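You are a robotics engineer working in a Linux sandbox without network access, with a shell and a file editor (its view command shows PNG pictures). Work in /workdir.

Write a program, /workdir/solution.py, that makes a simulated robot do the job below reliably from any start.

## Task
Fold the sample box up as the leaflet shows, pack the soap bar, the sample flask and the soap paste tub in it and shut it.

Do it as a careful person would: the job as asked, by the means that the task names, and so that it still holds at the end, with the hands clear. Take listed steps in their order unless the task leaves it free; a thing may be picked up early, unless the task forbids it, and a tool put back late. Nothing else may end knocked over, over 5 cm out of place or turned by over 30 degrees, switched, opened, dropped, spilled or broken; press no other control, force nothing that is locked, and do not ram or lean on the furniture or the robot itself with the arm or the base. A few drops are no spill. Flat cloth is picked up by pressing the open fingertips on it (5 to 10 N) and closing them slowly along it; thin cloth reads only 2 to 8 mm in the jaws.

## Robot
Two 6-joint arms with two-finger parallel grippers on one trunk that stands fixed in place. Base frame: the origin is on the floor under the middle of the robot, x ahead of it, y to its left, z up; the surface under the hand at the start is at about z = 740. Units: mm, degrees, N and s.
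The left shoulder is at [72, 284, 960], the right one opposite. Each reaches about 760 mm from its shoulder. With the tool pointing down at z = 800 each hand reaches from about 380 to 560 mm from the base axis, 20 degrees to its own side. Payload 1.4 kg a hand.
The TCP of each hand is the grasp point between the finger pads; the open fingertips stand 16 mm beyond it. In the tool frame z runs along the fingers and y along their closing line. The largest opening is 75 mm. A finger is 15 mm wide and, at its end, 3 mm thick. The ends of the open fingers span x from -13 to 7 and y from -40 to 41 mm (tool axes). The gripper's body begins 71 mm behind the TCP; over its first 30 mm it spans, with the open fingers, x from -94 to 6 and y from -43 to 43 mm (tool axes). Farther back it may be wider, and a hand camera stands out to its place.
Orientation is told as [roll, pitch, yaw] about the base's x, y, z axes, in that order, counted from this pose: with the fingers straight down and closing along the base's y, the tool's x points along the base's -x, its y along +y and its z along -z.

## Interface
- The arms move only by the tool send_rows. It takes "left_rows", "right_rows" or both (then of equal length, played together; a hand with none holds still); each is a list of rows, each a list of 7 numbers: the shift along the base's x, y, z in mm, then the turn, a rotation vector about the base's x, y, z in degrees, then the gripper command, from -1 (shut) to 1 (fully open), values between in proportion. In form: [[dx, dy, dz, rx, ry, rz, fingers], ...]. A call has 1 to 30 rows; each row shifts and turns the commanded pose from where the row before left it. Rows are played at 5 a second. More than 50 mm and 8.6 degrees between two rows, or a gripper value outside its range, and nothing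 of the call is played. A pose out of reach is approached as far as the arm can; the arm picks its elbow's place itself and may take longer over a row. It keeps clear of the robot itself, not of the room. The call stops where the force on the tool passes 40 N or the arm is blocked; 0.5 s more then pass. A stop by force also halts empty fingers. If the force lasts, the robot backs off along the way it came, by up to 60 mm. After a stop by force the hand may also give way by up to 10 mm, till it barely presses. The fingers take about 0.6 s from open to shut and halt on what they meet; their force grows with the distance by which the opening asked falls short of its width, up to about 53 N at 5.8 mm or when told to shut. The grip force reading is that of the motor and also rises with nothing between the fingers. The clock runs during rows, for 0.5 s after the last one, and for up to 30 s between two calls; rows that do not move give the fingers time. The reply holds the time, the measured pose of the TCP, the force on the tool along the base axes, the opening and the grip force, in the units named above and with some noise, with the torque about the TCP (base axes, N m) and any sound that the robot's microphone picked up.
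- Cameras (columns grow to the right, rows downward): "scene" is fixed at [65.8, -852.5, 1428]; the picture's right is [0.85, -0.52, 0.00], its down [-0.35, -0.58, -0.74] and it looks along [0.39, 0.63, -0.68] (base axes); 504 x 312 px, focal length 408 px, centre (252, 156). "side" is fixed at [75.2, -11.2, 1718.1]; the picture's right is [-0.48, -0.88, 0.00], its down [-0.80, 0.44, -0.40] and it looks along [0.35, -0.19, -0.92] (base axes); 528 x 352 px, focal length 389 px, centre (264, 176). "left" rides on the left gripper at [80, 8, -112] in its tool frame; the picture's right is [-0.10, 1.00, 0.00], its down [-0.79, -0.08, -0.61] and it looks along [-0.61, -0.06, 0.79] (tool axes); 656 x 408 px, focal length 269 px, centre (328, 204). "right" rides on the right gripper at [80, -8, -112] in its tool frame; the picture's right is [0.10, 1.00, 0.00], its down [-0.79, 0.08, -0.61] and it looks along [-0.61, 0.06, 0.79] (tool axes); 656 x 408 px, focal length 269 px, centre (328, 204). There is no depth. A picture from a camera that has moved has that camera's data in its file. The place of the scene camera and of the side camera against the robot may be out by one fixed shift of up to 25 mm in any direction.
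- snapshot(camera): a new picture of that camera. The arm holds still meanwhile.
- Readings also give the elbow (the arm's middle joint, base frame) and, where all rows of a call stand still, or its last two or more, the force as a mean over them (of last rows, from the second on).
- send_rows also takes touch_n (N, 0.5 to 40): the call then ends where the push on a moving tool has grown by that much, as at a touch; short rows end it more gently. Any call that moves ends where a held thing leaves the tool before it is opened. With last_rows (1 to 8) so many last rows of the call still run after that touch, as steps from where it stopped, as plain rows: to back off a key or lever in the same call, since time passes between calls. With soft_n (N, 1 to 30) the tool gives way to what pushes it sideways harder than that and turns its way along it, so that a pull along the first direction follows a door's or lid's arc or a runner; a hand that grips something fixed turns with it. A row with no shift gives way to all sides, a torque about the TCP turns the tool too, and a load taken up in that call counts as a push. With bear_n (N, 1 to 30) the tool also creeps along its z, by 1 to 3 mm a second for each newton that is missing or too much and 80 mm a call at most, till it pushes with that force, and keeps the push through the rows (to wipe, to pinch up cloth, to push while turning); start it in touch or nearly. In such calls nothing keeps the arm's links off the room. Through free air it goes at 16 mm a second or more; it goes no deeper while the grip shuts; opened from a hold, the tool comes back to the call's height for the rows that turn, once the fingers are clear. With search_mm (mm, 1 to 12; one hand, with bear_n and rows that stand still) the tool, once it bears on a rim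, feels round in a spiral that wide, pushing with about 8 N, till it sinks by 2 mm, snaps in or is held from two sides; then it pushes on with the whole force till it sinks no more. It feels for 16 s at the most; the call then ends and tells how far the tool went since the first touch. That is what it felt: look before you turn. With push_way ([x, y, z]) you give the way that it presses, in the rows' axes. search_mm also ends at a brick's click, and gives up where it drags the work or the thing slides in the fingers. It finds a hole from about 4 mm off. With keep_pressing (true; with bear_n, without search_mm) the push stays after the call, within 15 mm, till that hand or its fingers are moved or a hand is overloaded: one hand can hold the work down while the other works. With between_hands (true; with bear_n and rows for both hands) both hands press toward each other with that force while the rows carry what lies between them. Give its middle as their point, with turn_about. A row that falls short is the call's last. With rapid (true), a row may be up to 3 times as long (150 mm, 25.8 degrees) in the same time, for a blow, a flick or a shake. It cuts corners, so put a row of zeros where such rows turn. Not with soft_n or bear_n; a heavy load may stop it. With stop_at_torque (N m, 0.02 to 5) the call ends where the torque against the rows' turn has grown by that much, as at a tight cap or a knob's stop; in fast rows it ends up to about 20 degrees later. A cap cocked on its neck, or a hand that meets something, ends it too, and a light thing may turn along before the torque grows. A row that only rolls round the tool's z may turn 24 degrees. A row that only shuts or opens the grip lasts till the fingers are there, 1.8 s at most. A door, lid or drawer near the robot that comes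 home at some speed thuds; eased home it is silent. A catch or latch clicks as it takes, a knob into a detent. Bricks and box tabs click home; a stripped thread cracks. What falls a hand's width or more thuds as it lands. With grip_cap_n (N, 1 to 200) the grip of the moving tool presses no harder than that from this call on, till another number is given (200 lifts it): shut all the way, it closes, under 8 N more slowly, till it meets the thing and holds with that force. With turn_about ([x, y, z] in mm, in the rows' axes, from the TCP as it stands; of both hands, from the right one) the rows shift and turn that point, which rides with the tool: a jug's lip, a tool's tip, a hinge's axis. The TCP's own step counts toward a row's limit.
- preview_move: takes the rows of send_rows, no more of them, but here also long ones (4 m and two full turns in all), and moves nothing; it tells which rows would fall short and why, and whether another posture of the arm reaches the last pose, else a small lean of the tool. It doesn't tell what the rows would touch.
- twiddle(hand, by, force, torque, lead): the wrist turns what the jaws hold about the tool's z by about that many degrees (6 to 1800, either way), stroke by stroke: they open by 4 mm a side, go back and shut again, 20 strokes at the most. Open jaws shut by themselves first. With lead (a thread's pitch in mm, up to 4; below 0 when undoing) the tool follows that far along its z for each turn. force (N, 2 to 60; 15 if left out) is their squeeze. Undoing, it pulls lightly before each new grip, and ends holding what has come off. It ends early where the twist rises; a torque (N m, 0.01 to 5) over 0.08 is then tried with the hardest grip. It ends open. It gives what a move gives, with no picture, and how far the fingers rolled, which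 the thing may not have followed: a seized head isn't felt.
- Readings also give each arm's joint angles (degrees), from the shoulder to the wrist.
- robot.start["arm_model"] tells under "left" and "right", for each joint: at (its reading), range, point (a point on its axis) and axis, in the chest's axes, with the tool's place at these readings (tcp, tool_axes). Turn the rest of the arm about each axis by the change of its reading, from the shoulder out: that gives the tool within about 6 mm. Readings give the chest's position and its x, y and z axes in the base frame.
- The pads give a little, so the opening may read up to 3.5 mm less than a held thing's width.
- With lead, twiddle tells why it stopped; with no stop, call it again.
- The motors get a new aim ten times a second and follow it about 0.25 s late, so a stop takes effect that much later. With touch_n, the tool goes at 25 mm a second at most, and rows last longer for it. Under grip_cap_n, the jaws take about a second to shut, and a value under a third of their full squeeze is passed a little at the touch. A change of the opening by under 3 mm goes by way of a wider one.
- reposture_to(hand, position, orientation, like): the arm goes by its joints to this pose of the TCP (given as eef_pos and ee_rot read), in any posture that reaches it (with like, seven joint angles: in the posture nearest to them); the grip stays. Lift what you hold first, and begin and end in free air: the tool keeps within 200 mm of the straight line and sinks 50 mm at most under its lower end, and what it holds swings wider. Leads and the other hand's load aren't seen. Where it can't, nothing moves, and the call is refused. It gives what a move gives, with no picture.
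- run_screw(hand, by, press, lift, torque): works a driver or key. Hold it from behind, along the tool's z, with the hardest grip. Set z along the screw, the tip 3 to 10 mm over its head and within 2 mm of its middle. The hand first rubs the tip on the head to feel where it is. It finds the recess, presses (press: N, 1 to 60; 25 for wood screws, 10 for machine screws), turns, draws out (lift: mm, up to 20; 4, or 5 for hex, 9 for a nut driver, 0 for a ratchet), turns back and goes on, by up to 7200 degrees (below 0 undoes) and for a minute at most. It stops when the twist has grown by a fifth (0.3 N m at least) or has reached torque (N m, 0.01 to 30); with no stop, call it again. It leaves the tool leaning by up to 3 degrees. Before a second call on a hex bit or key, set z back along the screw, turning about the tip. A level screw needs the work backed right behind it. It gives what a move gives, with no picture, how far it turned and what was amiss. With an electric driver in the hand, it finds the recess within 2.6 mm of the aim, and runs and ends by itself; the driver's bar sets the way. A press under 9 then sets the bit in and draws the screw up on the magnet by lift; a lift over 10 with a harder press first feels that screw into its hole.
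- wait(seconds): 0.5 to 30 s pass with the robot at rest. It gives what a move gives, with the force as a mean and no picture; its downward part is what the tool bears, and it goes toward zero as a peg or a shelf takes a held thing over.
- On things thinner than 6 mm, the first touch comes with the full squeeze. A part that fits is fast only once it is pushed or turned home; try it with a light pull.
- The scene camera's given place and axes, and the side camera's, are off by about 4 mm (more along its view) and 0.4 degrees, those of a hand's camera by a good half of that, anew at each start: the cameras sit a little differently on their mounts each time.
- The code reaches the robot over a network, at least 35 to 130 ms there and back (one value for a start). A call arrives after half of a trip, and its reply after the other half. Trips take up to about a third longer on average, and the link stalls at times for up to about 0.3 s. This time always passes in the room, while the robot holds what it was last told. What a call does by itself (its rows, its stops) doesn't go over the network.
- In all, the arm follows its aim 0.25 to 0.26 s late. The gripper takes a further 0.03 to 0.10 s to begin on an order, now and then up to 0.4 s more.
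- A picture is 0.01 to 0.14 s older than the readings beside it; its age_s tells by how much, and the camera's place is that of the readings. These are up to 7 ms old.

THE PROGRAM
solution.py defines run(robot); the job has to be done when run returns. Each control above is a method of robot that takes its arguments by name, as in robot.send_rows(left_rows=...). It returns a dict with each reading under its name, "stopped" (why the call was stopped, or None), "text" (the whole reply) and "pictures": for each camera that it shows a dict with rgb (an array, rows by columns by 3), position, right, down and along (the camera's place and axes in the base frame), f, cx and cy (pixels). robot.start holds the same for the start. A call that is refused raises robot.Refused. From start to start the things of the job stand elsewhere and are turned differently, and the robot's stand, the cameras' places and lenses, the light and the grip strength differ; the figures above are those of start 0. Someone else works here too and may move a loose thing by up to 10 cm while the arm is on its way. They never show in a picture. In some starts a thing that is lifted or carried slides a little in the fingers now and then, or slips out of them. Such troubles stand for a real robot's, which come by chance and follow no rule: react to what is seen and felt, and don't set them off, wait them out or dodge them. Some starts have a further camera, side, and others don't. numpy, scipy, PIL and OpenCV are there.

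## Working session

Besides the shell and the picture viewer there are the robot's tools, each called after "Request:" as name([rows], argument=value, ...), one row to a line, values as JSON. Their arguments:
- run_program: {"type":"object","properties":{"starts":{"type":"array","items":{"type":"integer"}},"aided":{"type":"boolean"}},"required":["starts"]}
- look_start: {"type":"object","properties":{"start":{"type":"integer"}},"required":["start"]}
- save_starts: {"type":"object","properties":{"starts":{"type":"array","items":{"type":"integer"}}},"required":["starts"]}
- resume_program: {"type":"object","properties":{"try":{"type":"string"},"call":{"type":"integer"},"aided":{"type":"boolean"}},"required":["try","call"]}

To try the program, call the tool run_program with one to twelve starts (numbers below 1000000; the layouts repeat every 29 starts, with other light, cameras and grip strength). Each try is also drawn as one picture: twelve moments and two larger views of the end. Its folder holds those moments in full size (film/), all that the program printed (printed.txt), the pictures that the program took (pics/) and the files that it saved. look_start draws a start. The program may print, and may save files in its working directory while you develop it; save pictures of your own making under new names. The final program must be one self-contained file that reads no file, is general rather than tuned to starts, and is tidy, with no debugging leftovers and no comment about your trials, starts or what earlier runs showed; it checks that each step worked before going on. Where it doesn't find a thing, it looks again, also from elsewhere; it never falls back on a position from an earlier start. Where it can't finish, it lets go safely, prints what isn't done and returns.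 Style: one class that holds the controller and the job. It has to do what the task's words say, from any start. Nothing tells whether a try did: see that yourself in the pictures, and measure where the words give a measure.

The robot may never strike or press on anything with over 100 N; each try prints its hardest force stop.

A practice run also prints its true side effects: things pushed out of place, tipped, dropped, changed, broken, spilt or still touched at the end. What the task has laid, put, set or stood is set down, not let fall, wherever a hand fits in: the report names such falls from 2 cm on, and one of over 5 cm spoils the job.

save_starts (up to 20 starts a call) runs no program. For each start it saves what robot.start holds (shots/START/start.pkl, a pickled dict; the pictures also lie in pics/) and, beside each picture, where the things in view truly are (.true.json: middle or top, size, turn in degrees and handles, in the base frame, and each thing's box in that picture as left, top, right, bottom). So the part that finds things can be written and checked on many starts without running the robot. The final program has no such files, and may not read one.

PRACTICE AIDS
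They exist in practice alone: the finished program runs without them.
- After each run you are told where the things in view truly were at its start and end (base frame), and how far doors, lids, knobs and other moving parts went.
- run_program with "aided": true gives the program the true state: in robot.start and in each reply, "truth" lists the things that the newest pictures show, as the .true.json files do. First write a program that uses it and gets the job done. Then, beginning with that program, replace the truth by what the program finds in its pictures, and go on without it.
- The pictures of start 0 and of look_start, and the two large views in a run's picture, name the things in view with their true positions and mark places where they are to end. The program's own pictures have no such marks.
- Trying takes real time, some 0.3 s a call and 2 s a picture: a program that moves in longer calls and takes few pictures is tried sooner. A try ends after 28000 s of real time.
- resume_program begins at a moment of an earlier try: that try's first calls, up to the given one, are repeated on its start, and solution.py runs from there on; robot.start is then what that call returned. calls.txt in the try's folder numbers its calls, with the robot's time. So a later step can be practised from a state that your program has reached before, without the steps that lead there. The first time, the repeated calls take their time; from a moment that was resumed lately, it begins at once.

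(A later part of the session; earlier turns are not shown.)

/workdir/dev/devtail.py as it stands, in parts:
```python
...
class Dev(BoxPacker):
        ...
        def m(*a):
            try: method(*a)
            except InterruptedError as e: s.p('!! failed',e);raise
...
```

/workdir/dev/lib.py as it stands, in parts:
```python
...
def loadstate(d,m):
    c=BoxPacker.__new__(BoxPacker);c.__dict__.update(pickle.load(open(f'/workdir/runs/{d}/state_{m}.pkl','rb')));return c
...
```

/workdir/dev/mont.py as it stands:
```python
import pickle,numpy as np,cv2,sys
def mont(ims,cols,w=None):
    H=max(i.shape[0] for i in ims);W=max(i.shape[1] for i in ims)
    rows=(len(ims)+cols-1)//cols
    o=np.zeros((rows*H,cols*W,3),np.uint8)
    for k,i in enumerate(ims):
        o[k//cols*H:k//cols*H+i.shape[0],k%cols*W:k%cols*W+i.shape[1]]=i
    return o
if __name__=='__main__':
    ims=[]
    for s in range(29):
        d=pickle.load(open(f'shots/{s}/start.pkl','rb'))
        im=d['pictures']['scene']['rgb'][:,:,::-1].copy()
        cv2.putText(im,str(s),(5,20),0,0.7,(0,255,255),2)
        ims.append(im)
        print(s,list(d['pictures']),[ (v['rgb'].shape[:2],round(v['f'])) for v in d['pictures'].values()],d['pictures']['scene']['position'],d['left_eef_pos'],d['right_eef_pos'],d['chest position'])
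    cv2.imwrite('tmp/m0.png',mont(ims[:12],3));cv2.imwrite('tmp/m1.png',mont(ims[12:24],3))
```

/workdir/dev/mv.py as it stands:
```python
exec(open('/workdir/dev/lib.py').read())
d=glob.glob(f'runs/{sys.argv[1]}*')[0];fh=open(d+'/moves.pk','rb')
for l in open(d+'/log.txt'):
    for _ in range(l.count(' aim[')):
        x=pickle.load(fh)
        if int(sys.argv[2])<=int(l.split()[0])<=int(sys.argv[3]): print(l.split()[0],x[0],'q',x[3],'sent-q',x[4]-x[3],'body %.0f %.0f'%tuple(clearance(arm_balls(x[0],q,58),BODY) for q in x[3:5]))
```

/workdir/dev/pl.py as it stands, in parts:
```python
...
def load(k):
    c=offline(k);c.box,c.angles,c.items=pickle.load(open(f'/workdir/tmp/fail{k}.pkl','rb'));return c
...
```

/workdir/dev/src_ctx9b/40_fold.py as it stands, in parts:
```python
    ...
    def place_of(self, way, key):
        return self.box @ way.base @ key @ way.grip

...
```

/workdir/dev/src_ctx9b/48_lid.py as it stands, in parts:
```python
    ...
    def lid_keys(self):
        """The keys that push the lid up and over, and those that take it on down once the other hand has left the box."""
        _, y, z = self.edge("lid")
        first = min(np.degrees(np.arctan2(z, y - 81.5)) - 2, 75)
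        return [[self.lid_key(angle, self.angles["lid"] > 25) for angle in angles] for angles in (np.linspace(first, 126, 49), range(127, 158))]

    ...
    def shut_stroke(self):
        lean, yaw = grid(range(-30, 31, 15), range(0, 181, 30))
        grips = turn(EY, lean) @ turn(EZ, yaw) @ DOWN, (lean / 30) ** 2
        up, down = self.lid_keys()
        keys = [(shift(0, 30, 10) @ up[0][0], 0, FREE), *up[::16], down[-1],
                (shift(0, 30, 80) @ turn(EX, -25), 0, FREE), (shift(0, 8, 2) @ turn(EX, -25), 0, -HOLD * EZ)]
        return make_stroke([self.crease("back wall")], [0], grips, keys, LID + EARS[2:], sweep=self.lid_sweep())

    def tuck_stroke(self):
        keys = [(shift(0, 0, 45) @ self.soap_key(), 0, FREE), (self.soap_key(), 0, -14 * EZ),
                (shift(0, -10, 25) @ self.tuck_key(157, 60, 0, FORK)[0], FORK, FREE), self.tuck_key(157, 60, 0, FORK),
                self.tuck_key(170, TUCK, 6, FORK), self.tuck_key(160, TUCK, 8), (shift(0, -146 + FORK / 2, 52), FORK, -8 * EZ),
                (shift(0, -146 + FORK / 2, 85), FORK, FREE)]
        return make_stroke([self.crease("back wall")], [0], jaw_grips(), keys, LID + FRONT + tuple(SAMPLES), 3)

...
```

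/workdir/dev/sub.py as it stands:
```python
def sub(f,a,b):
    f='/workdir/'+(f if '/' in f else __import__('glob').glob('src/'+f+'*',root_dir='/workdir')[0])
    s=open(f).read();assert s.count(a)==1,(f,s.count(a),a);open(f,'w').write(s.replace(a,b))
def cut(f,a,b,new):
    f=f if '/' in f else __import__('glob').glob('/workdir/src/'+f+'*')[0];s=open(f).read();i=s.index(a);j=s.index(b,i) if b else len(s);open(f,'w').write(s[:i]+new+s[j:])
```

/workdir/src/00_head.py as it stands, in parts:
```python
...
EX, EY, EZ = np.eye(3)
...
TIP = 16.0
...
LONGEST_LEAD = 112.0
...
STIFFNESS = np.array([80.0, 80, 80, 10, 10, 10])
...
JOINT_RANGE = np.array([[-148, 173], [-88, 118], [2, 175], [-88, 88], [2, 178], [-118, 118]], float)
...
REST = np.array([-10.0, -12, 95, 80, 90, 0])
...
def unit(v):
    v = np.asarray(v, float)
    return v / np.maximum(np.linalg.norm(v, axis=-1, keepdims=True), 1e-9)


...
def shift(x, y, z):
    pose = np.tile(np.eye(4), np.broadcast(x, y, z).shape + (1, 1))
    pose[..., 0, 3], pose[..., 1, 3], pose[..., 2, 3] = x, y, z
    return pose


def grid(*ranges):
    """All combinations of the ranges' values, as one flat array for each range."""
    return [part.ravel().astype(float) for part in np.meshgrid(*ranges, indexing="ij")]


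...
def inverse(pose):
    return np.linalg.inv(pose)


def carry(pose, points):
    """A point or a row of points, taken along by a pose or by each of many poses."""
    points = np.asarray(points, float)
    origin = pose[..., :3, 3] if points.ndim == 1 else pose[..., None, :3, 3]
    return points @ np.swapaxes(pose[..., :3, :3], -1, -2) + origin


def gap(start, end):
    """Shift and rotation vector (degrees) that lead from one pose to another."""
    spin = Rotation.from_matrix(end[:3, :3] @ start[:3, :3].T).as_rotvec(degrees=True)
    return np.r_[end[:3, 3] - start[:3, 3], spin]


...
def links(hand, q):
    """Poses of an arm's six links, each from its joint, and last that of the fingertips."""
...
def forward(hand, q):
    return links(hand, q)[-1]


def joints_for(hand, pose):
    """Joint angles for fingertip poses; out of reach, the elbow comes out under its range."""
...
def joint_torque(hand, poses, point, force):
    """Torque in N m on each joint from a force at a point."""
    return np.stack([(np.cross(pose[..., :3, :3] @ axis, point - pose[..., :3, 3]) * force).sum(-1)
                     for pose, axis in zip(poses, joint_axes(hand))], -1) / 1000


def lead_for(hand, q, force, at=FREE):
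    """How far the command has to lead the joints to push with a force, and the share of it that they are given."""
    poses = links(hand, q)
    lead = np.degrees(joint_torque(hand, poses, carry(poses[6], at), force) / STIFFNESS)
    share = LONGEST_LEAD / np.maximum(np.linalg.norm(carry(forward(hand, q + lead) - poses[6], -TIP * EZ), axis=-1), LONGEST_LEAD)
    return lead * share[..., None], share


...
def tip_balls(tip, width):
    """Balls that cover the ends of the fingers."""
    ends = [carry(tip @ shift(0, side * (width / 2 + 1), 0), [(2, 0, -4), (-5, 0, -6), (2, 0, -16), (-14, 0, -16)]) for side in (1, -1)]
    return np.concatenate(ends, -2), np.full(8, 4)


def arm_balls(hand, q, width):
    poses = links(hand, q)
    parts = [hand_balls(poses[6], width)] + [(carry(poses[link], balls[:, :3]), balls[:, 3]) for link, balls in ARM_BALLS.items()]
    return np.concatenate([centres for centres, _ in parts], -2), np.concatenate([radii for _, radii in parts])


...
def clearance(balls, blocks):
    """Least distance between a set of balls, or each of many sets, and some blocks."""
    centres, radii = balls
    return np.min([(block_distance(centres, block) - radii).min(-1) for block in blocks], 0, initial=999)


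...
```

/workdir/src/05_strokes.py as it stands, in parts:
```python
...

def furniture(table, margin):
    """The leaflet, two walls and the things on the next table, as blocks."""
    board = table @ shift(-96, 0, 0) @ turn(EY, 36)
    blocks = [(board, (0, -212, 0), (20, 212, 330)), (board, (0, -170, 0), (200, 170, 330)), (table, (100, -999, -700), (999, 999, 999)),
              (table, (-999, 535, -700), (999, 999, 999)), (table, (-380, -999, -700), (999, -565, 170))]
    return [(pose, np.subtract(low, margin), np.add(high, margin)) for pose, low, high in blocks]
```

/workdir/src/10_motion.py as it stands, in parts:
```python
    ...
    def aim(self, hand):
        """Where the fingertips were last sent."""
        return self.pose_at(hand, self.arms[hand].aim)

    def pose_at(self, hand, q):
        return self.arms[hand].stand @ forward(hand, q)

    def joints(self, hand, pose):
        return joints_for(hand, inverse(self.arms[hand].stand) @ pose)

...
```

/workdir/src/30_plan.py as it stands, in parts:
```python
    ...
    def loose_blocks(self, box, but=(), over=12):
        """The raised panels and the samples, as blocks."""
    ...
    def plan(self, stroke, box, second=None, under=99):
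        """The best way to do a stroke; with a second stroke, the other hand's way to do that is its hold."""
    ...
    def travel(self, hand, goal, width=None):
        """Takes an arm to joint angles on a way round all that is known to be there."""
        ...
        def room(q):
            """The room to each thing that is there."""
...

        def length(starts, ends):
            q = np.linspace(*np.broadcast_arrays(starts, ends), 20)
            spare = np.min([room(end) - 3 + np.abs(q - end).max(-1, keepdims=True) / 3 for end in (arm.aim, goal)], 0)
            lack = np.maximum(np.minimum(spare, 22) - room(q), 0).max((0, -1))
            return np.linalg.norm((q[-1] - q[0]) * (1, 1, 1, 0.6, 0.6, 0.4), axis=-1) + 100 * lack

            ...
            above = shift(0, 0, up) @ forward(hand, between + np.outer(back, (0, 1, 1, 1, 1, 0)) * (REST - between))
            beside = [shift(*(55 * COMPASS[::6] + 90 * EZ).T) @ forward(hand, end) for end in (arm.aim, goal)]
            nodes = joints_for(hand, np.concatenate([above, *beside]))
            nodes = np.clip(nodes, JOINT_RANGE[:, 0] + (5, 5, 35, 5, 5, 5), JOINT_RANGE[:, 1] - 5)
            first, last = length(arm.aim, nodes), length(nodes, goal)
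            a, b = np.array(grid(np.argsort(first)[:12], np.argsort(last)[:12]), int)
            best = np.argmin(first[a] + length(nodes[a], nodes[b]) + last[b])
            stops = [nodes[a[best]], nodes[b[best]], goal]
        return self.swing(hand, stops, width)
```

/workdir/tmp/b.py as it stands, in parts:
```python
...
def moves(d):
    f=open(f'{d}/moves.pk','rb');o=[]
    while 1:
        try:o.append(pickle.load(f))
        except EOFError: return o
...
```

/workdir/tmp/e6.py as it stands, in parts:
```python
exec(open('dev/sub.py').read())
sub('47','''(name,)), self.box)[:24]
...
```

```bash
cd /workdir && grep -h "!! vision" runs/094_start{31,54,40,44,55}/log.txt | cut -c1-140; W=170 dev/st 094_start31 20 | grep -v ' w7[45]\.\|sure' | tail -32
```

```text
!! vision obs 27s [ 4.1 -1.2  0.2] flap=105(0)
!! vision obs 23s [ 2.  -2.3 -0.2] flap=98(0)
!! vision obs 8s [ 3.5 -0.5 -0.1] flap=95(0)
!! vision obs 11s [ 3.4 -0.6  0.1] flap=33(0)
!! vision obs 7s [ 2.6 -0.8  0.4] flap=39(0)
!! vision obs 6s [-1.8  0.4 -0.7] flap=100(0) Rw=4(0)
!! vision obs 9s [1.6 0.6 0.1] iw=15(21) flap=50(0)
!! vision obs 6s [-1.1  0.  -0.7] flap=50(0)
!! vision obs 8s [-0.3 -1.2  0.3] lid=92(94) flap=47(85) Lw=101(97)
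!! vision obs 8s [-1.2  3.8  0.6] bw=94(88) flap=51(86) Lw=68(95) Rw=67(94)
!! vision obs 8s [-3.3  4.4  0.2] bw=95(88) flap=59(85) Lw=96(91) Rw=55(91)
 vis obs 9s [3.5 -0.7 0.1] flap=64(60)
 way left cost 5.40 base [0. 0. 0.] z [-0.1 0. -1.] x [-0. -1. -0.]
 way right cost 4.69 base [45. 0. 2.8] z [-0. -0.6 -0.8] x [-0.5 0.7 -0.6]
955  R[45 -5 32] e[5.9 4.1 -5.5] F[2 9 1] w0.1 g37
 vis chk [3.7 -0.6 0.4]
957  R[45 -5 13] e[5.8 1.8 -2.3] F[1 3 2] w0.1 g38
958  R[45 -5 13] e[-0.6 -1.7 0.7] F[3 6 2] w0.1 g38
959  R[45 -5 7] e[0.9 0.2 -3.] F[3 7 5] w0.1 g37 iw=97
960  R[45 -5 7] e[1.4 1.4 -4.5] F[0 -1 6] w0.1 g38
961  R[45 -5 7] e[1.2 2. -5.9] F[2 4 9] w0.1 g38
962  R[45 -5 7] e[1.7 2.1 -6.1] F[1 5 10] w0.1 g38
963  R[45 -5 7] e[1.8 2.2 -5.4] F[1 5 12] w0.1 g38
966  R[46 -5 4] e[0. 0. 0.] F[0 0 1] w0.1 g38
967  R[46 -5 4] e[-0.4 1.2 -0.8] F[1 1 2] w0.1 g37
968  R[46 -5 4] e[-0.2 2. -1.6] F[-1 -4 3] w0.1 g38
969  R[46 -5 4] e[0.5 1.8 -2.3] F[0 1 5] w0.1 g38
970  R[46 -5 4] e[0.6 1.6 -1.8] F[1 7 6] w0.1 g38
971  R[46 -5 4] e[0.9 2.6 -2.9] F[1 2 7] w0.1 g38
972  L[-84 192 50] e[3. 0.6 -4.6] F[0 -1 2] w30.1 g0
 vis chk [5.8 -0.3 0.1]
974  L[-84 192 21] e[1.2 0.2 1.5] F[0 1 1] w30.1 g0
975  L[-84 192 21] e[-1. 1.5 0.1] F[-1 0 2] w2.8 g14 Lw=99
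976  L[-84 107 110] e[-1.3 6.8 -8.9] F[3 7 -4] w2.6 g14 Lw=86 box(382 280 752 y180 t7) bw=18 lid=47
978  L[-84 165 76] e[12.9 6.1 -4.8] F[5 0 -2] w2.8 g14 Lw=93 box(371 268 745 y173 t2) lid=14
979  L[-84 165 76] e[4.3 2.9 -2.8] F[4 -1 0] w29.8 g0 Rs=89 box(371 268 741 y173 t0) bw=7 lid=18
980  L[-84 144 110] e[0.6 -1.2 -2.9] F[0 2 -3] w29.8 g0
981  R[44 -5 4] e[11.9 -1.9 0.7] F[2 4 1] w0.1 g38 box(372 268 741 y173 t0)
982  L[111 -56 311] e[0.5 0.4 0.4] F[-3 -1 2] w29.8 g0
983  R[44 17 32] e[-1.1 -0.7 0.9] F[-2 -8 -1] w0.1 g38 lid=19
985  R[-4 625 315] e[-1.9 2.4 0.7] F[-2 -1 4] w0.1 g37
 vis obs 9s [-0.6 -0. 0.3] bw=10(7)
MARK 20 call 992
```

```bash
cd /workdir && grep -n "^96[2-6] \|^964\|^965" runs/094_start31/log.txt | cut -c1-260; python3 dev/mv.py 094_start31 959 971 | cut -c1-150; sed -n '545,566p' runs/094_start38/log.txt | cut -c1-160; grep -h " stop " runs/094_*/log.txt | grep -v "left the tool" | cut -c1-170
```

```text
1210:962 2646.8 R aim[45 -5  7] e[ 1.7  2.1 -6.1] F[ 1  5 10] w0.1 g38 
1211:963 2647.7 R aim[45 -5  7] e[ 1.8  2.2 -5.4] F[ 1  5 12] w0.1 g38 
1212:964 stop in row 1 (right hand): the arm was blocked (hand on something outside); the commanded pose is now the measured one w74.6 g0 w0.1 g37 
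1213:966 2650.8 R aim[46 -5  4] e[0. 0. 0.] F[0 0 1] w0.1 g38 
959 right q [ 62.4  75.6  40.6  26.6  78.1 -47.1] sent-q [-0.2  2.3  1.   0.7 -0.4 -0.1] body 37 38
960 right q [ 62.3  75.3  41.1  26.4  78.  -47.2] sent-q [-0.2  3.5  1.1  2.5 -0.2  0.1] body 37 38
961 right q [ 62.3  75.4  41.2  26.4  78.1 -47.2] sent-q [-0.2  4.4  1.6  4.4 -0.2  0.3] body 37 39
962 right q [ 62.4  75.5  41.1  26.6  78.1 -47.2] sent-q [-0.3  5.1  2.2  5.3 -0.2  0.4] body 37 39
963 right q [ 62.4  75.7  40.8  26.9  78.1 -47.2] sent-q [-0.3  5.5  2.9  6.1 -0.2  0.5] body 37 39
966 right q [ 62.4  75.6  40.3  26.8  78.  -47.1] sent-q [-0.  -0.1  0.3 -0.2 -0.  -0. ] body 37 37
967 right q [ 62.5  75.4  40.7  26.7  78.1 -47.1] sent-q [ 0.2  1.7  0.6  2.9 -0.   0.3] body 37 38
968 right q [ 62.5  75.3  41.1  26.5  78.  -47.1] sent-q [0.2 2.6 0.8 4.4 0.1 0.5] body 37 38
969 right q [ 62.5  75.6  40.7  26.8  78.1 -47.1] sent-q [0.1 2.9 1.4 5.  0.1 0.5] body 37 39
970 right q [ 62.5  75.6  40.6  26.9  78.  -47.2] sent-q [0.1 3.3 1.8 5.7 0.2 0.6] body 37 39
971 right q [ 62.6  75.4  41.   26.7  78.1 -47.2] sent-q [0.1 3.9 1.6 6.5 0.1 0.8] body 37 39
442 look right 
  chks soap paste tub 1.00 [-0.9  0.9  0.5] [-6.  -1.5  0.5] [-1.5  0.2  0.5]
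443 1162.9 R aim[ 235 -354   38] e[1.8 3.5 4.9] F[-1  0  2] w74.4 g0 
444 1163.9 R aim[ 235 -354   38] e[ 0.5  2.6 -0.1] F[0 0 2] w74.4 g0 
445 1165.0 R aim[ 235 -354   38] e[ 0.1  1.  -0.3] F[0 1 2] w74.4 g0 
446 1166.7 R aim[ 235 -354   13] e[-1.4  1.   0.1] F[-2  1  2] w74.4 g0 
447 1169.1 R aim[ 235 -354   13] e[-1.  -0.2 -1. ] F[-2  1  2] w51.7 g10 tub(723 -128 751 y41 t1)
448 1170.0 R aim[ 235 -354   13] e[-0.9 -0.3 -1. ] F[-3  1  3] w51.7 g10 
449 1171.3 R aim[ 235 -354   13] e[ 1.3 -0.7  0.8] F[-3  1  2] w50.5 g32 tub(725 -128 752 y42 t3)
450 1172.4 R aim[ 235 -354   33] e[ -8.3   0.8 -18.1] F[ 1  0 -3] w50.5 g32 tub(715 -131 752 y42 t4)
451 1175.3 R aim[ 271 -253   33] e[-2.4  1.5 -5.5] F[-8  0  1] w50.5 g33 tub(708 -20 764 y68 t3)
452 1176.3 R aim[ 271 -253   33] e[4.7 0.9 3.8] F[ 7  0 -2] w50.5 g32 tub(713 -15 772 y68 t2)
453 1177.4 R aim[ 271 -253   33] e[-3.1  1.5 -9.1] F[11 -2 -2] w50.5 g32 tub(707 -18 762 y68 t3)
454 1178.4 R aim[ 271 -253   33] e[ 3.7 -0.  12.4] F[ 2  0 -3] w50.5 g32 tub(713 -16 783 y68 t2)
455 1179.6 R aim[ 271 -253   23] e[1.6 0.  8.4] F[-3  1  2] w50.3 g32 tub(711 -17 769 y68 t2)
456 1180.6 R aim[ 271 -253   23] e[-0.7  0.4  0.3] F[-3  0  2] w50.3 g32 tub(709 -18 761 y68 t3)
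457 1182.3 R aim[ 271 -253   13] e[-2.5  0.6 -1.4] F[-3  0  6] w50.3 g32 tub(709 -18 752 y68 t3)
458 1183.2 R aim[ 271 -253   13] e[ 1.5 -0.4 -0.2] F[-9  2  2] w50.3 g32 tub(712 -17 751 y68 t2)
459 1184.2 R aim[ 271 -253   13] e[ 2.4 -0.3 -0.3] F[-9  1  3] w61.5 g0 tub(713 -17 750 y68 t0)
460 1185.8 R aim[ 271 -253   68] e[ 9.8 -0.9 20.8] F[ 0  0 -1] w61.5 g0 
461 1186.9 L aim[ 50 256 309] e[0.6 3.4 4.3] F[ 0  1 -1] w61.9 g0 
462 1191.9 R aim[-239 -360  309] e[-0.1  1.6  3.7] F[1 0 2] w61.5 g0 
553 stop in row 13 (left hand): the force on the tool passed its limit at 40 N (the readings are from after the stop); the commanded pose is now the measured one w49.9 g0
580 stop in row 12 (left hand): the force on the tool passed its limit at 43 N (the readings are from after the stop); the commanded pose is now the measured one w48.8 g0
964 stop in row 1 (right hand): the arm was blocked (hand on something outside); the commanded pose is now the measured one w74.6 g0 w0.1 g37 
946 stop in row 8 (right hand): the force on the tool passed its limit at 40 N (the readings are from after the stop); the commanded pose is now the measured one w0.3 g43
139 stop in row 1 (right hand): the arm was blocked (hand on something outside); the commanded pose is now the measured one w74.8 g0 w0.2 g34 box(319 319 741 y91 t0)
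146 stop in row 1 (right hand): the arm was blocked (hand on something outside); the commanded pose is now the measured one w74.8 g0 w0.2 g33 
168 stop in row 1 (right hand): the arm was blocked (hand on something outside); the commanded pose is now the measured one w74.8 g0 w0.2 g33 box(319 319 741 y91 t0)
423 stop  right hand out of reach, approached as far as the arm can: row 2 (row 2: the arm would meet the other arm; short by 24.0 mm and 3.0 degrees) w0.0 g37 w35.8 g0 
718 stop in row 13 (left hand): the force on the tool passed its limit at 40 N (the readings are from after the stop); the commanded pose is now the measured one w40.9 g9
758 stop in row 1 (right hand): the arm was blocked (hand on something outside); the commanded pose is now the measured one w30.2 g0 w0.1 g35 
1166 stop in row 1 (right hand): the arm was blocked (hand on something outside); the commanded pose is now the measured one w74.8 g0 w0.0 g39 
195 stop  left hand out of reach, approached as far as the arm can: row 1 (row 1: the arm can't take that pose from this posture; short by 0.0 mm and 3.0 degree w29.9 g0 
553 stop  right hand out of reach, approached as far as the arm can: row 1 (row 1: the arm can't take that pose from this posture; short by 0.0 mm and 4.0 degre w30.0 g0 
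1086 stop in row 1 (left hand): the force on the tool passed its limit at 40 N (the readings are from after the stop); the commanded pose is now the measured one w67.6 g0
988 stop in row 4 (left hand): the force on the tool passed its limit at 40 N (the readings are from after the stop); the commanded pose is now the measured one w44.7 g0 
303 stop  left hand out of reach, approached as far as the arm can: row 20 (row 20: the arm would meet the robot's body; short by 14.0 mm and 0.0 degrees) w0.1 g41 w30.4 
315 stop  left hand out of reach, approached as far as the arm can: row 19 (row 19: the arm would meet the robot's body; short by 22.0 mm and 0.0 degrees) w0.0 g44 w30.4 
595 stop in row 1 (right hand): the arm was blocked; the commanded pose is now the measured one w13.3 g2 w0.0 g31 
80 stop in row 13 (left hand): the force on the tool passed its limit at 40 N (the readings are from after the stop); the commanded pose is now the measured one w36.7 g0 
942 stop in row 1 (right hand): the force on the tool passed its limit at 40 N (the readings are from after the stop); the commanded pose is now the measured one w30.5 g0
```

```bash
cd /workdir && cat > tmp/t.py <<'EOF'
exec(open('/workdir/dev/lib.py').read())
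R=[]
for d in sorted(glob.glob('runs/09[1-4]*')):
    fh=open(d+'/moves.pk','rb');prev={}
    for l in open(d+'/log.txt'):
        if 'blocked' in l and ' stop ' in l:
            h='left' if 'left hand' in l else 'right'
            print(d[5:],l[:22],h[0],*prev.get(h,[])[-3:])
        for _ in range(l.count(' aim[')):
            x=pickle.load(fh);h=x[0]
            if np.abs(x[4]-x[3]).max()<2.5: prev[h]=[];continue
            g=gap(forward(h,x[3])@shift(0,0,-TIP),forward(h,x[4])@shift(0,0,-TIP));m=gap(forward(h,x[2]),forward(h,x[3]))
            r=(round(np.linalg.norm(g[:3])),round(float(np.linalg.norm(g[3:])),1),round(float(np.linalg.norm(m[:3])),1),round(float(m[:3]@unit(g[:3])),1),x[-1]);prev.setdefault(h,[]).append(r);R.append((*r,d[5:],l.split()[0]))
print([r for r in sorted(R)[::-1] if r[5][:3] in('091','094')][:60:2])
print([r for r in sorted(R,key=lambda r:-r[1]) if r[5][:3] in('091','094')][:20:2])
EOF
python3 tmp/t.py
```

```text
091_start35 435 stop in row 3 (rig r (63, 11.1, 1.9, 1.7, 2) (111, 20.8, 6.4, 6.4, 3) (52, 10.0, 3.0, 2.4, 3)
091_start41 118 stop in row 2 (rig r (49, 5.8, 8.4, 8.4, 6) (72, 9.4, 1.0, 1.0, 1)
091_start41 609 stop in row 2 (rig r (42, 5.5, 8.4, 8.4, 6) (70, 10.1, 1.0, 0.9, 1)
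091_start41 613 stop in row 2 (rig r (38, 6.5, 1.9, 1.7, 2)
091_start41 710 stop in row 2 (rig r (50, 5.6, 8.5, 8.5, 6) (76, 9.8, 1.1, 1.0, 1)
091_start41 764 stop in row 2 (rig r (36, 3.9, 8.5, 8.4, 7) (64, 8.2, 1.4, 1.4, 1)
091_start48 458 stop in row 13 (ri r (57, 6.1, 2.0, 0.1, 1) (85, 11.4, 3.8, 2.9, 4) (88, 11.8, 3.2, -2.4, 1)
092_start48 60 stop in row 1 (righ r (119, 18.8, 0.8, 0.8, 1) (126, 20.0, 0.6, 0.5, 1) (132, 21.1, 1.2, 1.1, 1)
092_start48 85 stop in row 3 (righ r (45, 6.0, 0.6, 0.6, 1)
093_start48 49 stop in row 1 (righ r (148, 21.9, 0.4, 0.3, 1) (150, 22.3, 0.1, -0.1, 1) (152, 22.7, 0.4, 0.4, 1)
093_start48 78 stop in row 1 (righ r (146, 21.6, 0.5, 0.4, 1) (150, 22.3, 0.2, 0.1, 1) (153, 23.0, 1.2, 1.2, 1)
093_start48 98 stop in row 1 (righ r (139, 20.5, 0.6, 0.5, 1) (146, 21.6, 0.7, 0.7, 1) (152, 22.7, 1.0, 1.0, 1)
093_start48 111 stop in row 1 (rig r (118, 16.9, 0.7, 0.7, 1) (132, 19.4, 1.2, 1.0, 1) (146, 21.6, 1.5, 1.4, 1)
093_start48 120 stop in row 1 (rig r (58, 7.0, 1.0, 0.9, 1) (88, 12.0, 1.4, 1.3, 1) (118, 16.9, 1.3, 1.2, 1)
093_start48 132 stop in row 3 (rig r (58, 7.2, 1.0, 0.9, 1)
093_start48 139 stop in row 3 (rig r (58, 6.9, 1.2, 1.0, 1)
093_start48 151 stop in row 6 (rig r (58, 7.0, 1.2, 1.0, 1)
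093_start48 158 stop in row 6 (rig r (58, 7.0, 1.2, 1.0, 1)
093_start48 170 stop in row 12 (ri r (58, 7.1, 1.0, 0.7, 1)
093_start48 177 stop in row 12 (ri r (58, 7.0, 1.5, 1.3, 1)
093_start48 189 stop in row 28 (ri r (58, 7.1, 1.2, 1.0, 1)
093_start48 196 stop in row 28 (ri r (58, 7.0, 1.3, 0.9, 1)
094_start31 964 stop in row 1 (rig r (78, 10.5, 1.6, 1.5, 1) (92, 12.7, 0.6, 0.4, 1) (105, 14.6, 0.7, 0.7, 1)
094_start41 139 stop in row 1 (rig r (46, 5.8, 7.8, 7.4, 6) (64, 8.6, 0.7, 0.7, 1) (85, 11.9, 1.1, 1.1, 1)
094_start41 146 stop in row 1 (rig r (48, 7.7, 1.2, 0.9, 1) (58, 9.3, 0.6, 0.5, 1) (67, 10.8, 1.2, 0.5, 1)
094_start41 168 stop in row 1 (rig r (39, 4.5, 8.3, 8.1, 6) (57, 7.2, 0.6, 0.5, 1) (78, 10.5, 1.2, 1.2, 1)
094_start41 758 stop in row 1 (rig r (77, 11.8, 0.9, 0.8, 1) (91, 14.1, 1.0, 0.9, 1) (104, 16.3, 0.7, 0.7, 1)
094_start41 1166 stop in row 1 (ri r (85, 11.8, 1.2, 1.1, 1) (99, 14.1, 0.9, 0.7, 1) (110, 16.1, 1.8, 1.6, 1)
094_start54 595 stop in row 1 (rig r (67, 14.2, 2.4, 2.3, 1) (81, 17.0, 1.0, 1.0, 1) (93, 19.5, 1.8, 1.8, 1)
[(127, 19.6, 26.7, -15.0, 13, '091_start30', '442'), (126, 21.6, 2.6, -2.5, 1, '094_start38', '614'), (125, 17.3, 7.8, 5.9, 4, '091_start36', '343'), (125, 17.2, 1.1, 1.1, 1, '094_start32', '664'), (125, 17.0, 1.9, -0.7, 1, '091_start30', '441'), (124, 19.1, 1.1, -0.2, 1, '091_start36', '347'), (124, 16.8, 7.5, 6.0, 4, '091_start30', '440'), (123, 22.3, 2.5, -2.4, 1, '091_start35', '497'), (123, 21.1, 2.1, -2.0, 1, '091_start48', '482'), (123, 18.7, 19.2, -12.8, 13, '091_start36', '345'), (123, 17.0, 1.0, 0.8, 1, '094_start32', '255'), (122, 18.9, 1.2, 0.6, 1, '094_start32', '917'), (122, 17.7, 0.7, 0.6, 1, '094_start43', '728'), (122, 16.3, 1.5, 1.4, 1, '094_start44', '831'), (121, 21.0, 11.4, 2.5, 13, '091_start35', '495'), (121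, 19.7, 7.2, 5.2, 3, '091_start36', '668'), (121, 18.8, 0.8, 0.5, 1, '094_start32', '850'), (121, 17.4, 6.9, 5.7, 4, '091_start47', '335'), (121, 17.3, 0.4, 0.4, 1, '094_start40', '661'), (121, 16.8, 3.8, 3.1, 2, '091_start32', '254'), (120, 21.6, 2.4, -2.3, 1, '091_start54', '550'), (120, 18.9, 5.9, 4.9, 4, '091_start38', '677'), (120, 17.9, 2.0, -1.5, 1, '091_start36', '100'), (120, 17.3, 0.4, -0.4, 1, '094_start38', '768'), (120, 16.6, 4.4, 4.3, 3, '091_start47', '896'), (120, 14.8, 1.5, 1.5, 1, '094_start32', '486'), (119, 22.5, 23.1, 1.1, 13, '091_start68', '550'), (119, 21.7, 2.1, -2.1, 1, '094_start32', '582'), (119, 18.6, 1.1, -0.9, 1, '094_start41', '934'), (119, 17.3, 1.0, 1.0, 1, '094_start55', '1091')]
[(113, 24.7, 2.1, -2.1, 1, '094_start52', '653'), (111, 23.7, 28.9, 2.3, 13, '094_start52', '651'), (110, 23.2, 25.0, -17.2, 13, '091_start32', '368'), (115, 23.2, 2.8, -2.7, 1, '091_start41', '573'), (119, 23.0, 2.6, -2.5, 1, '091_start68', '443'), (117, 22.9, 2.0, -1.7, 1, '094_start48', '55'), (106, 22.6, 0.7, 0.6, 1, '094_start54', '566'), (120, 22.5, 2.1, -2.0, 1, '094_start43', '546'), (123, 22.3, 2.5, -2.4, 1, '091_start35', '497'), (110, 22.2, 2.3, -2.0, 1, '094_start52', '865')]
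```

```bash
cd /workdir && for n in 13[5-9] 14[0-6] 16[5-9] 75[5-8] 116[3-6]; do grep "^$n " runs/094_start41/log.txt | cut -c1-100; done; python3 dev/mv.py 094_start41 137 138;  python3 dev/mv.py 094_start41 145 145; python3 dev/mv.py 094_start41 167 167; python3 dev/mv.py 094_start41 757 757;python3 dev/mv.py 094_start41 1165 1165; python3 dev/mv.py 094_start54 594 594; python3 dev/mv.py 093_start48 48 48; python3 dev/mv.py 094_start32 664 664
```

```text
135 360.3 R aim[ 4 38 12] e[-1.6  1.6 -2.3] F[ 7 -4 -2] w0.2 g33 
136 362.3 R aim[ 4 38  6] e[-2.5  1.9 -2.1] F[-1  0  6] w0.2 g33 box(319 318 741 y91 t0)
137 363.1 R aim[ 4 38  6] e[-2.9  1.9 -2.7] F[-3  1  7] w0.2 g33 
138 363.9 R aim[ 4 38  6] e[-3.2  2.  -3.4] F[-3  0 10] w0.2 g33 
139 stop in row 1 (right hand): the arm was blocked (hand on something outside); the commanded pose 
141 366.7 R aim[ 2 39  6] e[0. 0. 0.] F[0 0 2] w0.2 g34 
142 367.7 R aim[ 2 39  6] e[-0.8 -0.1 -1.1] F[ 1 -1  1] w0.2 g33 
143 368.5 R aim[ 2 39  6] e[-1.5 -0.7 -1.8] F[ 2 -1  3] w0.2 g33 
144 369.3 R aim[ 2 39  6] e[-1.7 -1.  -2.1] F[ 3 -1  3] w0.2 g33 
145 370.1 R aim[ 2 39  6] e[-1.7  0.1 -2.4] F[ 3 -1  5] w0.2 g33 
146 stop in row 1 (right hand): the arm was blocked (hand on something outside); the commanded pose 
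165 415.4 R aim[ 4 38  6] e[-1.4  2.2 -2.9] F[-5  3  6] w0.2 g33 
166 416.2 R aim[ 4 38  6] e[-1.8  2.1 -3.3] F[-1  1  6] w0.2 g33 
167 416.9 R aim[ 4 38  6] e[-2.   2.2 -4.1] F[-3  2  7] w0.2 g34 
168 stop in row 1 (right hand): the arm was blocked (hand on something outside); the commanded pose 
755 1863.5 R aim[ 5 33  6] e[-0.5  3.8 -3.5] F[ 0  1 10] w0.1 g35 
756 1864.3 R aim[ 5 33  6] e[-1.   4.1 -3.8] F[-1  3 11] w0.1 g34 
757 1865.1 R aim[ 5 33  6] e[-1.   4.5 -4.4] F[ 0  3 13] w0.1 g35 
758 stop in row 1 (right hand): the arm was blocked (hand on something outside); the commanded pose 
1163 2862.2 R aim[41 33  7] e[ 2.   1.8 -2.5] F[ 1  2 12] w0.0 g40 
1164 2863.1 R aim[41 33  7] e[ 1.5  2.3 -3.2] F[ 0 -1 14] w0.0 g39 
1165 2863.9 R aim[41 33  7] e[ 1.4  3.4 -3.9] F[ 0  7 14] w0.0 g39 
1166 stop in row 1 (right hand): the arm was blocked (hand on something outside); the commanded pose
137 right q [ 69.3  69.3  56.2  19.6  73.8 -76.2] sent-q [0.3 3.8 1.1 3.4 0.6 1. ] body -4 -2
138 right q [ 69.3  69.4  56.1  19.8  73.8 -76.3] sent-q [0.3 4.6 1.8 5.  0.6 1.4] body -4 8
145 right q [ 69.2  69.3  56.1  19.8  73.9 -76.3] sent-q [-0.1  2.7  1.8  6.  -0.2  1. ] body -2 -6
167 right q [ 68.6  72.6  49.5  23.6  72.2 -78.6] sent-q [-0.4  4.6  1.3  4.4 -0.8  0.5] body 4 9
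757 right q [ 58.7  54.6  86.4   7.4  68.3 -84.8] sent-q [0.4 5.5 2.6 7.3 1.2 2.1] body 22 24
1165 right q [ 65.6  76.7  37.1  45.3 120.5  78. ] sent-q [-0.1  6.3  3.7  5.4 -4.1 -0.5] body 13 30
594 right q [ 35.6  39.5 136.  -34.9  47.5 -98.2] sent-q [-0.1  3.7  2.2 11.3  5.1  2.5] body 23 21
48 right q [11.  60.4 71.4 17.1 89.6 -1. ] sent-q [ 0.2  9.3  4.4  8.9 -0.5  0.1] body 39 46
664 right q [ 67.7  76.6  36.6  37.9 119.4  18.5] sent-q [-0.5  7.4  4.4  4.6 -6.2  1. ] body 18 23
```

```bash
cd /workdir && cat > tmp/t.py <<'EOF'
exec(open('/workdir/dev/lib.py').read())
import re
R=[]
for d in sorted(glob.glob('runs/09[1-4]*')):
    fh=open(d+'/moves.pk','rb');last={}
    for l in open(d+'/log.txt'):
        if 'blocked' in l and ' stop ' in l and 'right' in last: R[last['right']][-1]=1
        for F in re.findall(r' F\[(.*?)\]',l):
            x=pickle.load(fh);h=x[0]
            if np.abs(x[4]-x[3]).max()<2.5 or not x[6][:3].any(): continue
            g=gap(forward(h,x[3])@shift(0,0,-TIP),forward(h,x[4])@shift(0,0,-TIP))
            P=links(h,x[3]);le=np.degrees(joint_torque(h,P,carry(P[6],x[6][3:]),x[6][:3])/STIFFNESS);L=np.linalg.norm(carry(forward(h,x[3]+le)-P[6],-TIP*EZ))
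            last[h]=len(R);R.append([np.linalg.norm(g[:3]),np.linalg.norm(np.array(F.split(),float)),np.linalg.norm(x[6][:3]),L,0])
R=np.array(R)
for f in range(2,34,2):
    k=(R[:,1]>=f)&(R[:,1]<f+2)
    if k.any(): print(f,k.sum(),np.sort(R[k,0])[-5:].round())
print(np.c_[R[R[:,4]>0],R[R[:,4]>0,3]/R[R[:,4]>0,2]][[0,1,2,3,4,5,6,7,9,10,-7,-6,-5,-4,-3,-2,-1]])
c=R[:,3]/R[:,2]
for a in np.arange(3,10,.5):
    k=(c>=a)&(c<a+.5)&(R[:,2]>8)
    if k.any(): print(a,k.sum(),'F-push %.1f +- %.1f'%((R[k,1]-R[k,2]).mean(),(R[k,1]-R[k,2]).std()),'maxlead',R[k,3].max().round(),'lag',R[k,0].max().round(),'blocked',R[k,4].sum())
EOF
python3 tmp/t.py
```

```text
2 52 [44. 46. 48. 51. 52.]
4 175 [62. 62. 64. 67. 72.]
6 559 [69. 71. 78. 80. 91.]
8 620 [ 82.  83.  85.  86. 101.]
10 457 [ 91.  92.  93.  95. 100.]
12 509 [110. 110. 113. 114. 121.]
14 368 [119. 121. 121. 122. 123.]
16 190 [113. 116. 120. 122. 122.]
18 111 [122. 123. 124. 125. 126.]
20 152 [126. 126. 126. 132. 132.]
22 175 [139. 139. 139. 139. 142.]
24 231 [146. 146. 148. 150. 152.]
26 244 [146. 146. 150. 152. 153.]
28 97 [113. 116. 117. 120. 125.]
30 9 [ 65.  96. 110. 110. 112.]
32 2 [106. 106.]
[[ 51.7   6.1   8.6  55.8   1.    6.5]
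 [ 72.4  10.3   5.4  53.9   1.   10.1]
 [ 69.7  10.8   6.2  54.    1.    8.8]
 [ 38.1   4.    4.6  40.8   1.    8.8]
 [ 76.3  10.    5.9  54.3   1.    9.2]
 [ 64.   11.    6.4  54.3   1.    8.5]
 [ 87.5  20.1  23.   91.4   1.    4. ]
 [131.7  22.4  20.  132.3   1.    6.6]
 [152.2  25.9  19.9 145.    1.    7.3]
 [153.3  27.3  20.2 146.7   1.    7.3]
 [104.8  13.   10.3 100.9   1.    9.8]
 [ 85.   10.4   6.9  70.    1.   10.1]
 [ 67.4   5.9   7.2  72.7   1.   10.1]
 [ 77.9   7.9   6.8  70.2   1.   10.3]
 [103.7  13.3  11.   96.5   1.    8.7]
 [110.4  15.7  12.3  94.9   1.    7.7]
 [ 92.6  10.2  13.8  99.8   1.    7.3]]
3.0 248 F-push 2.9 +- 3.8 maxlead 80.0 lag 99.0 blocked 0.0
3.5 136 F-push 2.8 +- 4.4 maxlead 92.0 lag 111.0 blocked 1.0
4.0 140 F-push 3.7 +- 2.6 maxlead 103.0 lag 114.0 blocked 0.0
4.5 132 F-push 2.6 +- 2.3 maxlead 128.0 lag 121.0 blocked 0.0
5.0 107 F-push 2.4 +- 2.4 maxlead 126.0 lag 125.0 blocked 0.0
5.5 105 F-push 1.7 +- 2.8 maxlead 136.0 lag 120.0 blocked 0.0
6.0 100 F-push 1.3 +- 2.6 maxlead 149.0 lag 127.0 blocked 0.0
6.5 111 F-push 2.0 +- 2.3 maxlead 159.0 lag 137.0 blocked 2.0
7.0 158 F-push 2.6 +- 3.4 maxlead 171.0 lag 153.0 blocked 6.0
7.5 80 F-push 4.2 +- 2.2 maxlead 180.0 lag 126.0 blocked 1.0
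8.0 23 F-push 4.2 +- 2.4 maxlead 190.0 lag 126.0 blocked 0.0
8.5 9 F-push 2.8 +- 2.3 maxlead 102.0 lag 112.0 blocked 1.0
9.0 8 F-push 4.8 +- 2.3 maxlead 114.0 lag 110.0 blocked 0.0
9.5 20 F-push 2.7 +- 1.5 maxlead 120.0 lag 122.0 blocked 1.0
```

```bash
cd /workdir && for x in 31:553 31:580 41:718 43:1086 52:988 55:80 55:942 54:303 54:315 41:423; do s=${x%:*}; n=${x#*:}; echo "-- $x"; python3 dev/mv.py 094_start$s $((n-2)) $((n+3)) | cut -c1-130; grep "^$((n+2)) " runs/094_start$s/log.txt | cut -c1-110 | head -1; done
```

```text
-- 31:553
551 left q [ -7.   36.7 110.2  40.2 109.9 104.1] sent-q [-0.2  5.5  3.2 -6.4 -1.2  0.4] body 34 34
552 left q [ -6.9  36.4 110.6  39.8 109.9 104.1] sent-q [-0.2  5.8  2.8 -6.  -1.1  0.4] body 34 34
555 left q [  1.2  21.4 154.4 -26.9 124.4 109.6] sent-q [ 0.   0.1  0.4 -1.   0.  -0.1] body 39 39
555 1473.2 L aim[   2 -153   22] e[0. 0. 0.] F[0 0 2] w46.6 g0 
-- 31:580
578 left q [ -7.   36.9 109.9  40.6 109.8 103.6] sent-q [-0.1  5.8  3.4 -7.1 -1.   0.8] body 34 34
579 left q [ -7.   36.8 110.1  40.3 109.8 103.5] sent-q [-0.1  5.9  3.3 -6.9 -1.   0.9] body 34 34
582 left q [ -0.3  19.7 149.2 -14.6 121.6 108.6] sent-q [-0.   0.1  0.4 -0.7  0.1 -0.1] body 40 40
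582 1570.9 L aim[   3 -153   20] e[0. 0. 0.] F[0 0 3] w45.1 g0 Rbe=89
-- 41:718
716 left q [-14.9  39.1 105.   37.5  71.1 -89.7] sent-q [ 0.5  4.3  3.4 -3.9  1.  -0.7] body 32 32
717 left q [-14.9  39.  105.2  37.8  71.1 -89.6] sent-q [ 0.5  4.4  3.3 -4.2  1.  -0.8] body 32 32
720 left q [-19.2  25.6 156.9 -47.5  62.8 -91.7] sent-q [ 0.2  0.1  0.1  1.4  0.5 -0. ] body 36 36
720 1752.5 L aim[ -13 -160   28] e[0. 0. 0.] F[-1  2  3] w32.3 g10 Lfe=90 Ls=83 box(271 353 742 y102 t0) iw=54
-- 43:1086
1084 left q [ 17.4  35.4 104.6  26.9  87.4 -55.6] sent-q [ 0.5  3.8  1.9 -4.2  0.4  0.7] body 32 31
1085 left q [ 17.4  35.6 104.5  26.8  87.3 -55.6] sent-q [ 0.4  5.7  2.7 -6.6 -0.9 -1. ] body 32 31
1088 left q [ 17.3  38.6 105.1  21.6  87.8 -56. ] sent-q [ 0.   0.   0.   0.  -0.2 -0.1] body 31 31
1089 left q [ 17.2  38.7 105.3  21.6  87.5 -55.8] sent-q [ 0.   1.7  0.6 -2.5  0.4  0. ] body 31 31
1088 2664.9 L aim[-52 -45  11] e[0. 0. 0.] F[ 0 -1  3] w67.6 g0 
-- 52:988
986 left q [  6.6  42.7  93.5  40.3 104.4  79.9] sent-q [ 1.9  7.5  3.  -3.9 -1.6  1.9] body 34 35
987 left q [  6.8  43.   93.2  39.2 104.4  80.2] sent-q [ 1.8  7.3  3.2 -2.9 -1.5  1.6] body 34 35
990 left q [  6.6  42.8  96.5  35.4 104.6  80.1] sent-q [ 0.1  0.1  0.  -0.1 -0.1  0.1] body 34 34
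991 left q [  6.9  42.9  96.5  35.7 104.5  80.1] sent-q [ 1.   0.8  0.7 -0.9 -0.2  0.5] body 34 34
990 2390.0 L aim[ 20 309   4] e[0. 0. 0.] F[0 0 2] w44.7 g0 
-- 55:80
78 left q [-26.6  34.  116.5  30.6  89.8 -21.7] sent-q [ 0.7  5.7  2.7 -8.   1.3  0.9] body 30 25
79 left q [-26.5  34.  116.6  30.5  89.9 -21.6] sent-q [ 0.6  5.8  2.6 -7.9  1.2  0.9] body 30 25
82 left q [ -4.2  35.  123.4  22.4 130.5   0.1] sent-q [-0.1  0.  -0.   0.   0.4  0. ] body 34 34
82 204.8 L aim[109 -50  15] e[0. 0. 0.] F[0 0 0] w27.8 g0 
-- 55:942
941 left q [ 24.8  33.9  94.5  37.6  61.4 -69.4] sent-q [ 0.2 -0.2 -0.2 -1.5  1.4  0.8] body 30 30
945 right q [ 64.6  71.9  47.3  16.4  76.4 -43.2] sent-q [ 0.1  1.8  1.1  3.8 -0.1  0.4] body 30 30
-- 54:303
302 left q [-10.9 -12.9  95.4  76.5  90.4  -4.2] sent-q [ 0.3 -1.5 -0.9  1.3  1.1 -0.7] body 44 44
305 left q [  2.6  39.1 119.6  69.   60.7 -70.7] sent-q [-0.2  0.1  0.   0.3  0.   0.1] body 9 9
306 right q [-10.2 -11.6  95.4  79.   90.9   1.2] sent-q [-0.3  0.9 -1.2 -0.8 -1.  -1. ] body 45 46
305 814.1 L aim[ 35 230  64] e[0. 0. 0.] F[-1  0  0] w0.1 g41 
-- 54:315
314 left q [ -9.9 -14.2  96.   76.6  90.9  -3.9] sent-q [-0.8 -0.3 -1.4  1.2  0.6  0.6] body 44 44
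317 left q [ -0.7  30.9 122.7  75.4  63.2 -73.4] sent-q [ 0.   0.1  0.   0.1 -0.1 -0.1] body 4 4
318 right q [-10.1 -12.   95.6  79.3  90.7   1.1] sent-q [ 0.2 -0.4  0.4  0.9 -0.4 -0.4] body 45 45
317 850.2 L aim[ 43 251 101] e[0. 0. 0.] F[0 0 1] w0.0 g44 
-- 41:423
421 left q [  3.8  40.2 103.5  47.1  74.3 -93.8] sent-q [ 0.4  4.   1.3 -3.4 -0.5 -1.1] body 34 34
426 left q [  3.5  40.  103.4  47.5  74.4 -93.7] sent-q [ 0.   0.9  0.6 -1.5  0.2 -0.2] body 34 34
```

```bash
cd /workdir && cp -r src dev/src_ctx10a && cat > tmp/e.py <<'EOF'
exec(open('dev/sub.py').read())
cut('30','        def length(starts, ends):','        return self.swing(hand, stops, width)','''        def lack(starts, ends):
            """By how much the room on each straight way falls short of what is wanted."""
            q = np.linspace(*np.broadcast_arrays(starts, ends), 20)
            spare = np.min([room(end) - 3 + np.abs(q - end).max(-1, keepdims=True) / 3 for end in (arm.aim, goal)], 0)
            return np.maximum(np.minimum(spare, 22) - room(q), 0).max((0, -1))

        stops = [*detour(hand, arm.aim, goal, lack), goal] if lack(arm.aim, goal) > 0.5 else [goal]
''')
sub('05','def furniture(table, margin):','''def detour(hand, start, goal, lack):
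    """Two sets of joint angles by way of which an arm has room: first sought above the straight way, then round the best so far."""
    def toll(starts, ends):
        return np.linalg.norm((ends - starts) * (1, 1, 1, 0.6, 0.6, 0.4), axis=-1) + 100 * lack(starts, ends)

    limits, random = (JOINT_RANGE[:, 0] + (5, 5, 30, 5, 5, 5), JOINT_RANGE[:, 1] - 5), np.random.default_rng(0)
    part, up, back = grid((0, 0.3, 0.7, 1), (40, 100, 170, 240), (0, 0.5))
    between = start + np.outer(part, goal - start)
    nodes = joints_for(hand, shift(0, 0, up) @ forward(hand, between + np.outer(back, (0, 1, 1, 1, 1, 0)) * (REST - between))).clip(*limits)
    first, last = toll(start, nodes), toll(nodes, goal)
    a, b = np.array(grid(np.argsort(first)[:12], np.argsort(last)[:12]), int)
    pairs, tolls = np.array([nodes[a], nodes[b]]), first[a] + toll(nodes[a], nodes[b]) + last[b]
    for spread in (10, 20, 5, 10, 30, 10, 20, 5):
        best = pairs[:, tolls.argmin()]
        if lack(np.array([start, *best]), np.array([*best, goal])).max() < 5:
            break
        steps = random.normal(0, spread, (2, 60, 6)) * (random.random((2, 60, 1)) < 0.7)
        pairs = np.concatenate([best[:, None], (best[:, None] + steps).clip(*limits)], 1)
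        tolls = toll(start, pairs[0]) + toll(*pairs) + toll(pairs[1], goal)
    return pairs[:, tolls.argmin()]


def furniture(table, margin):''')
sub('00','''    share = LONGEST_LEAD / np.maximum(np.linalg.norm(carry(forward(hand, q + lead) - poses[6], -TIP * EZ), axis=-1), LONGEST_LEAD)
''','''    length = np.linalg.norm(carry(forward(hand, q + lead) - poses[6], -TIP * EZ), axis=-1)
    share = 1 / np.maximum(np.maximum(length / LONGEST_LEAD, (length - 4.7 * np.linalg.norm(force, axis=-1)) / 38), 1)
''')
EOF
python3 tmp/e.py; cat dev/sub.py; tail -14 src/30_plan.py;  cat > tmp/t.py <<'EOF'
exec(open('/workdir/dev/lib.py').read())
for f,m in (('v842_right','21'),('v908_right','22')):
  c=loadstate('094_start32',m)
  v=pickle.load(open(f'/workdir/runs/094_start32/{f}.pkl','rb'))
  c.box=v['box'];c.arms=v['arms'];c.angles=v['angles'];c.reading=v['reading']
  w=c.plan(c.shut_stroke(),c.box,c.tuck_stroke())
  up,down=c.lid_keys()
  goal=c.joints(w.hand,c.place_of(w,shift(0,30,10)@up[0][0]))
  def swing(h,stops,width):
    print(np.array(stops),time.time()-t)
    for a,b in zip([c.arms[h].aim,*stops],stops):
        q=np.linspace(a,b,30);tip=c.pose_at(h,q);B=arm_balls(h,q,0);B=(carry(c.arms[h].stand,B[0]),B[1])
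        print((inverse(c.box)@tip)[-1,:3,3],clearance(B,c.loose_blocks(c.box)).min(),clearance(tip_balls(tip,0),c.loose_blocks(c.box)).min())
  c.swing=swing;t=time.time();c.travel(w.hand,goal,0)
EOF
python3 tmp/t.py
```

```text
def sub(f,a,b):
    f='/workdir/'+(f if '/' in f else __import__('glob').glob('src/'+f+'*',root_dir='/workdir')[0])
    s=open(f).read();assert s.count(a)==1,(f,s.count(a),a);open(f,'w').write(s.replace(a,b))
def cut(f,a,b,new):
    f=f if '/' in f else __import__('glob').glob('/workdir/src/'+f+'*')[0];s=open(f).read();i=s.index(a);j=s.index(b,i) if b else len(s);open(f,'w').write(s[:i]+new+s[j:])
            centres = carry(arm.stand, np.concatenate([centres, ends, carry(tip, arm.load)], -2))
            balls = centres, np.r_[radii, sizes + 4, np.full(len(arm.load), 22)]
            return np.stack([ball_distance(balls, others) - 10, (centres[..., 2] - balls[1]).min(-1) - TABLE,
                             *(clearance(balls, [block]) for block in BODY + self.room + blocks)], -1)

        def lack(starts, ends):
            """By how much the room on each straight way falls short of what is wanted."""
            q = np.linspace(*np.broadcast_arrays(starts, ends), 20)
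            spare = np.min([room(end) - 3 + np.abs(q - end).max(-1, keepdims=True) / 3 for end in (arm.aim, goal)], 0)
            return np.maximum(np.minimum(spare, 22) - room(q), 0).max((0, -1))

        stops = [*detour(hand, arm.aim, goal, lack), goal] if lack(arm.aim, goal) > 0.5 else [goal]
        return self.swing(hand, stops, width)

[[-37.7  60.2  59.8  77.3  56.  -48.1]] 0.00921320915222168
[ -0.  281.1  58.8] 7.766907856726121 -4.869417647545349
[[-10.   -8.1  81.9  83.   90.   -0. ]
 [-18.7  55.1  32.   83.   79.9 -14.9]
 [-39.1  66.9  54.9  76.5  56.4 -49.8]] 0.7417252063751221
[-74.2 126.6 354.8] 269.0421064972989 244.73739878496787
[112.8 251.2 187.6] 121.19283739239538 93.6588834147586
[ -0.  293.4  24.5] 7.086335855871667 -3.926847606284636
```

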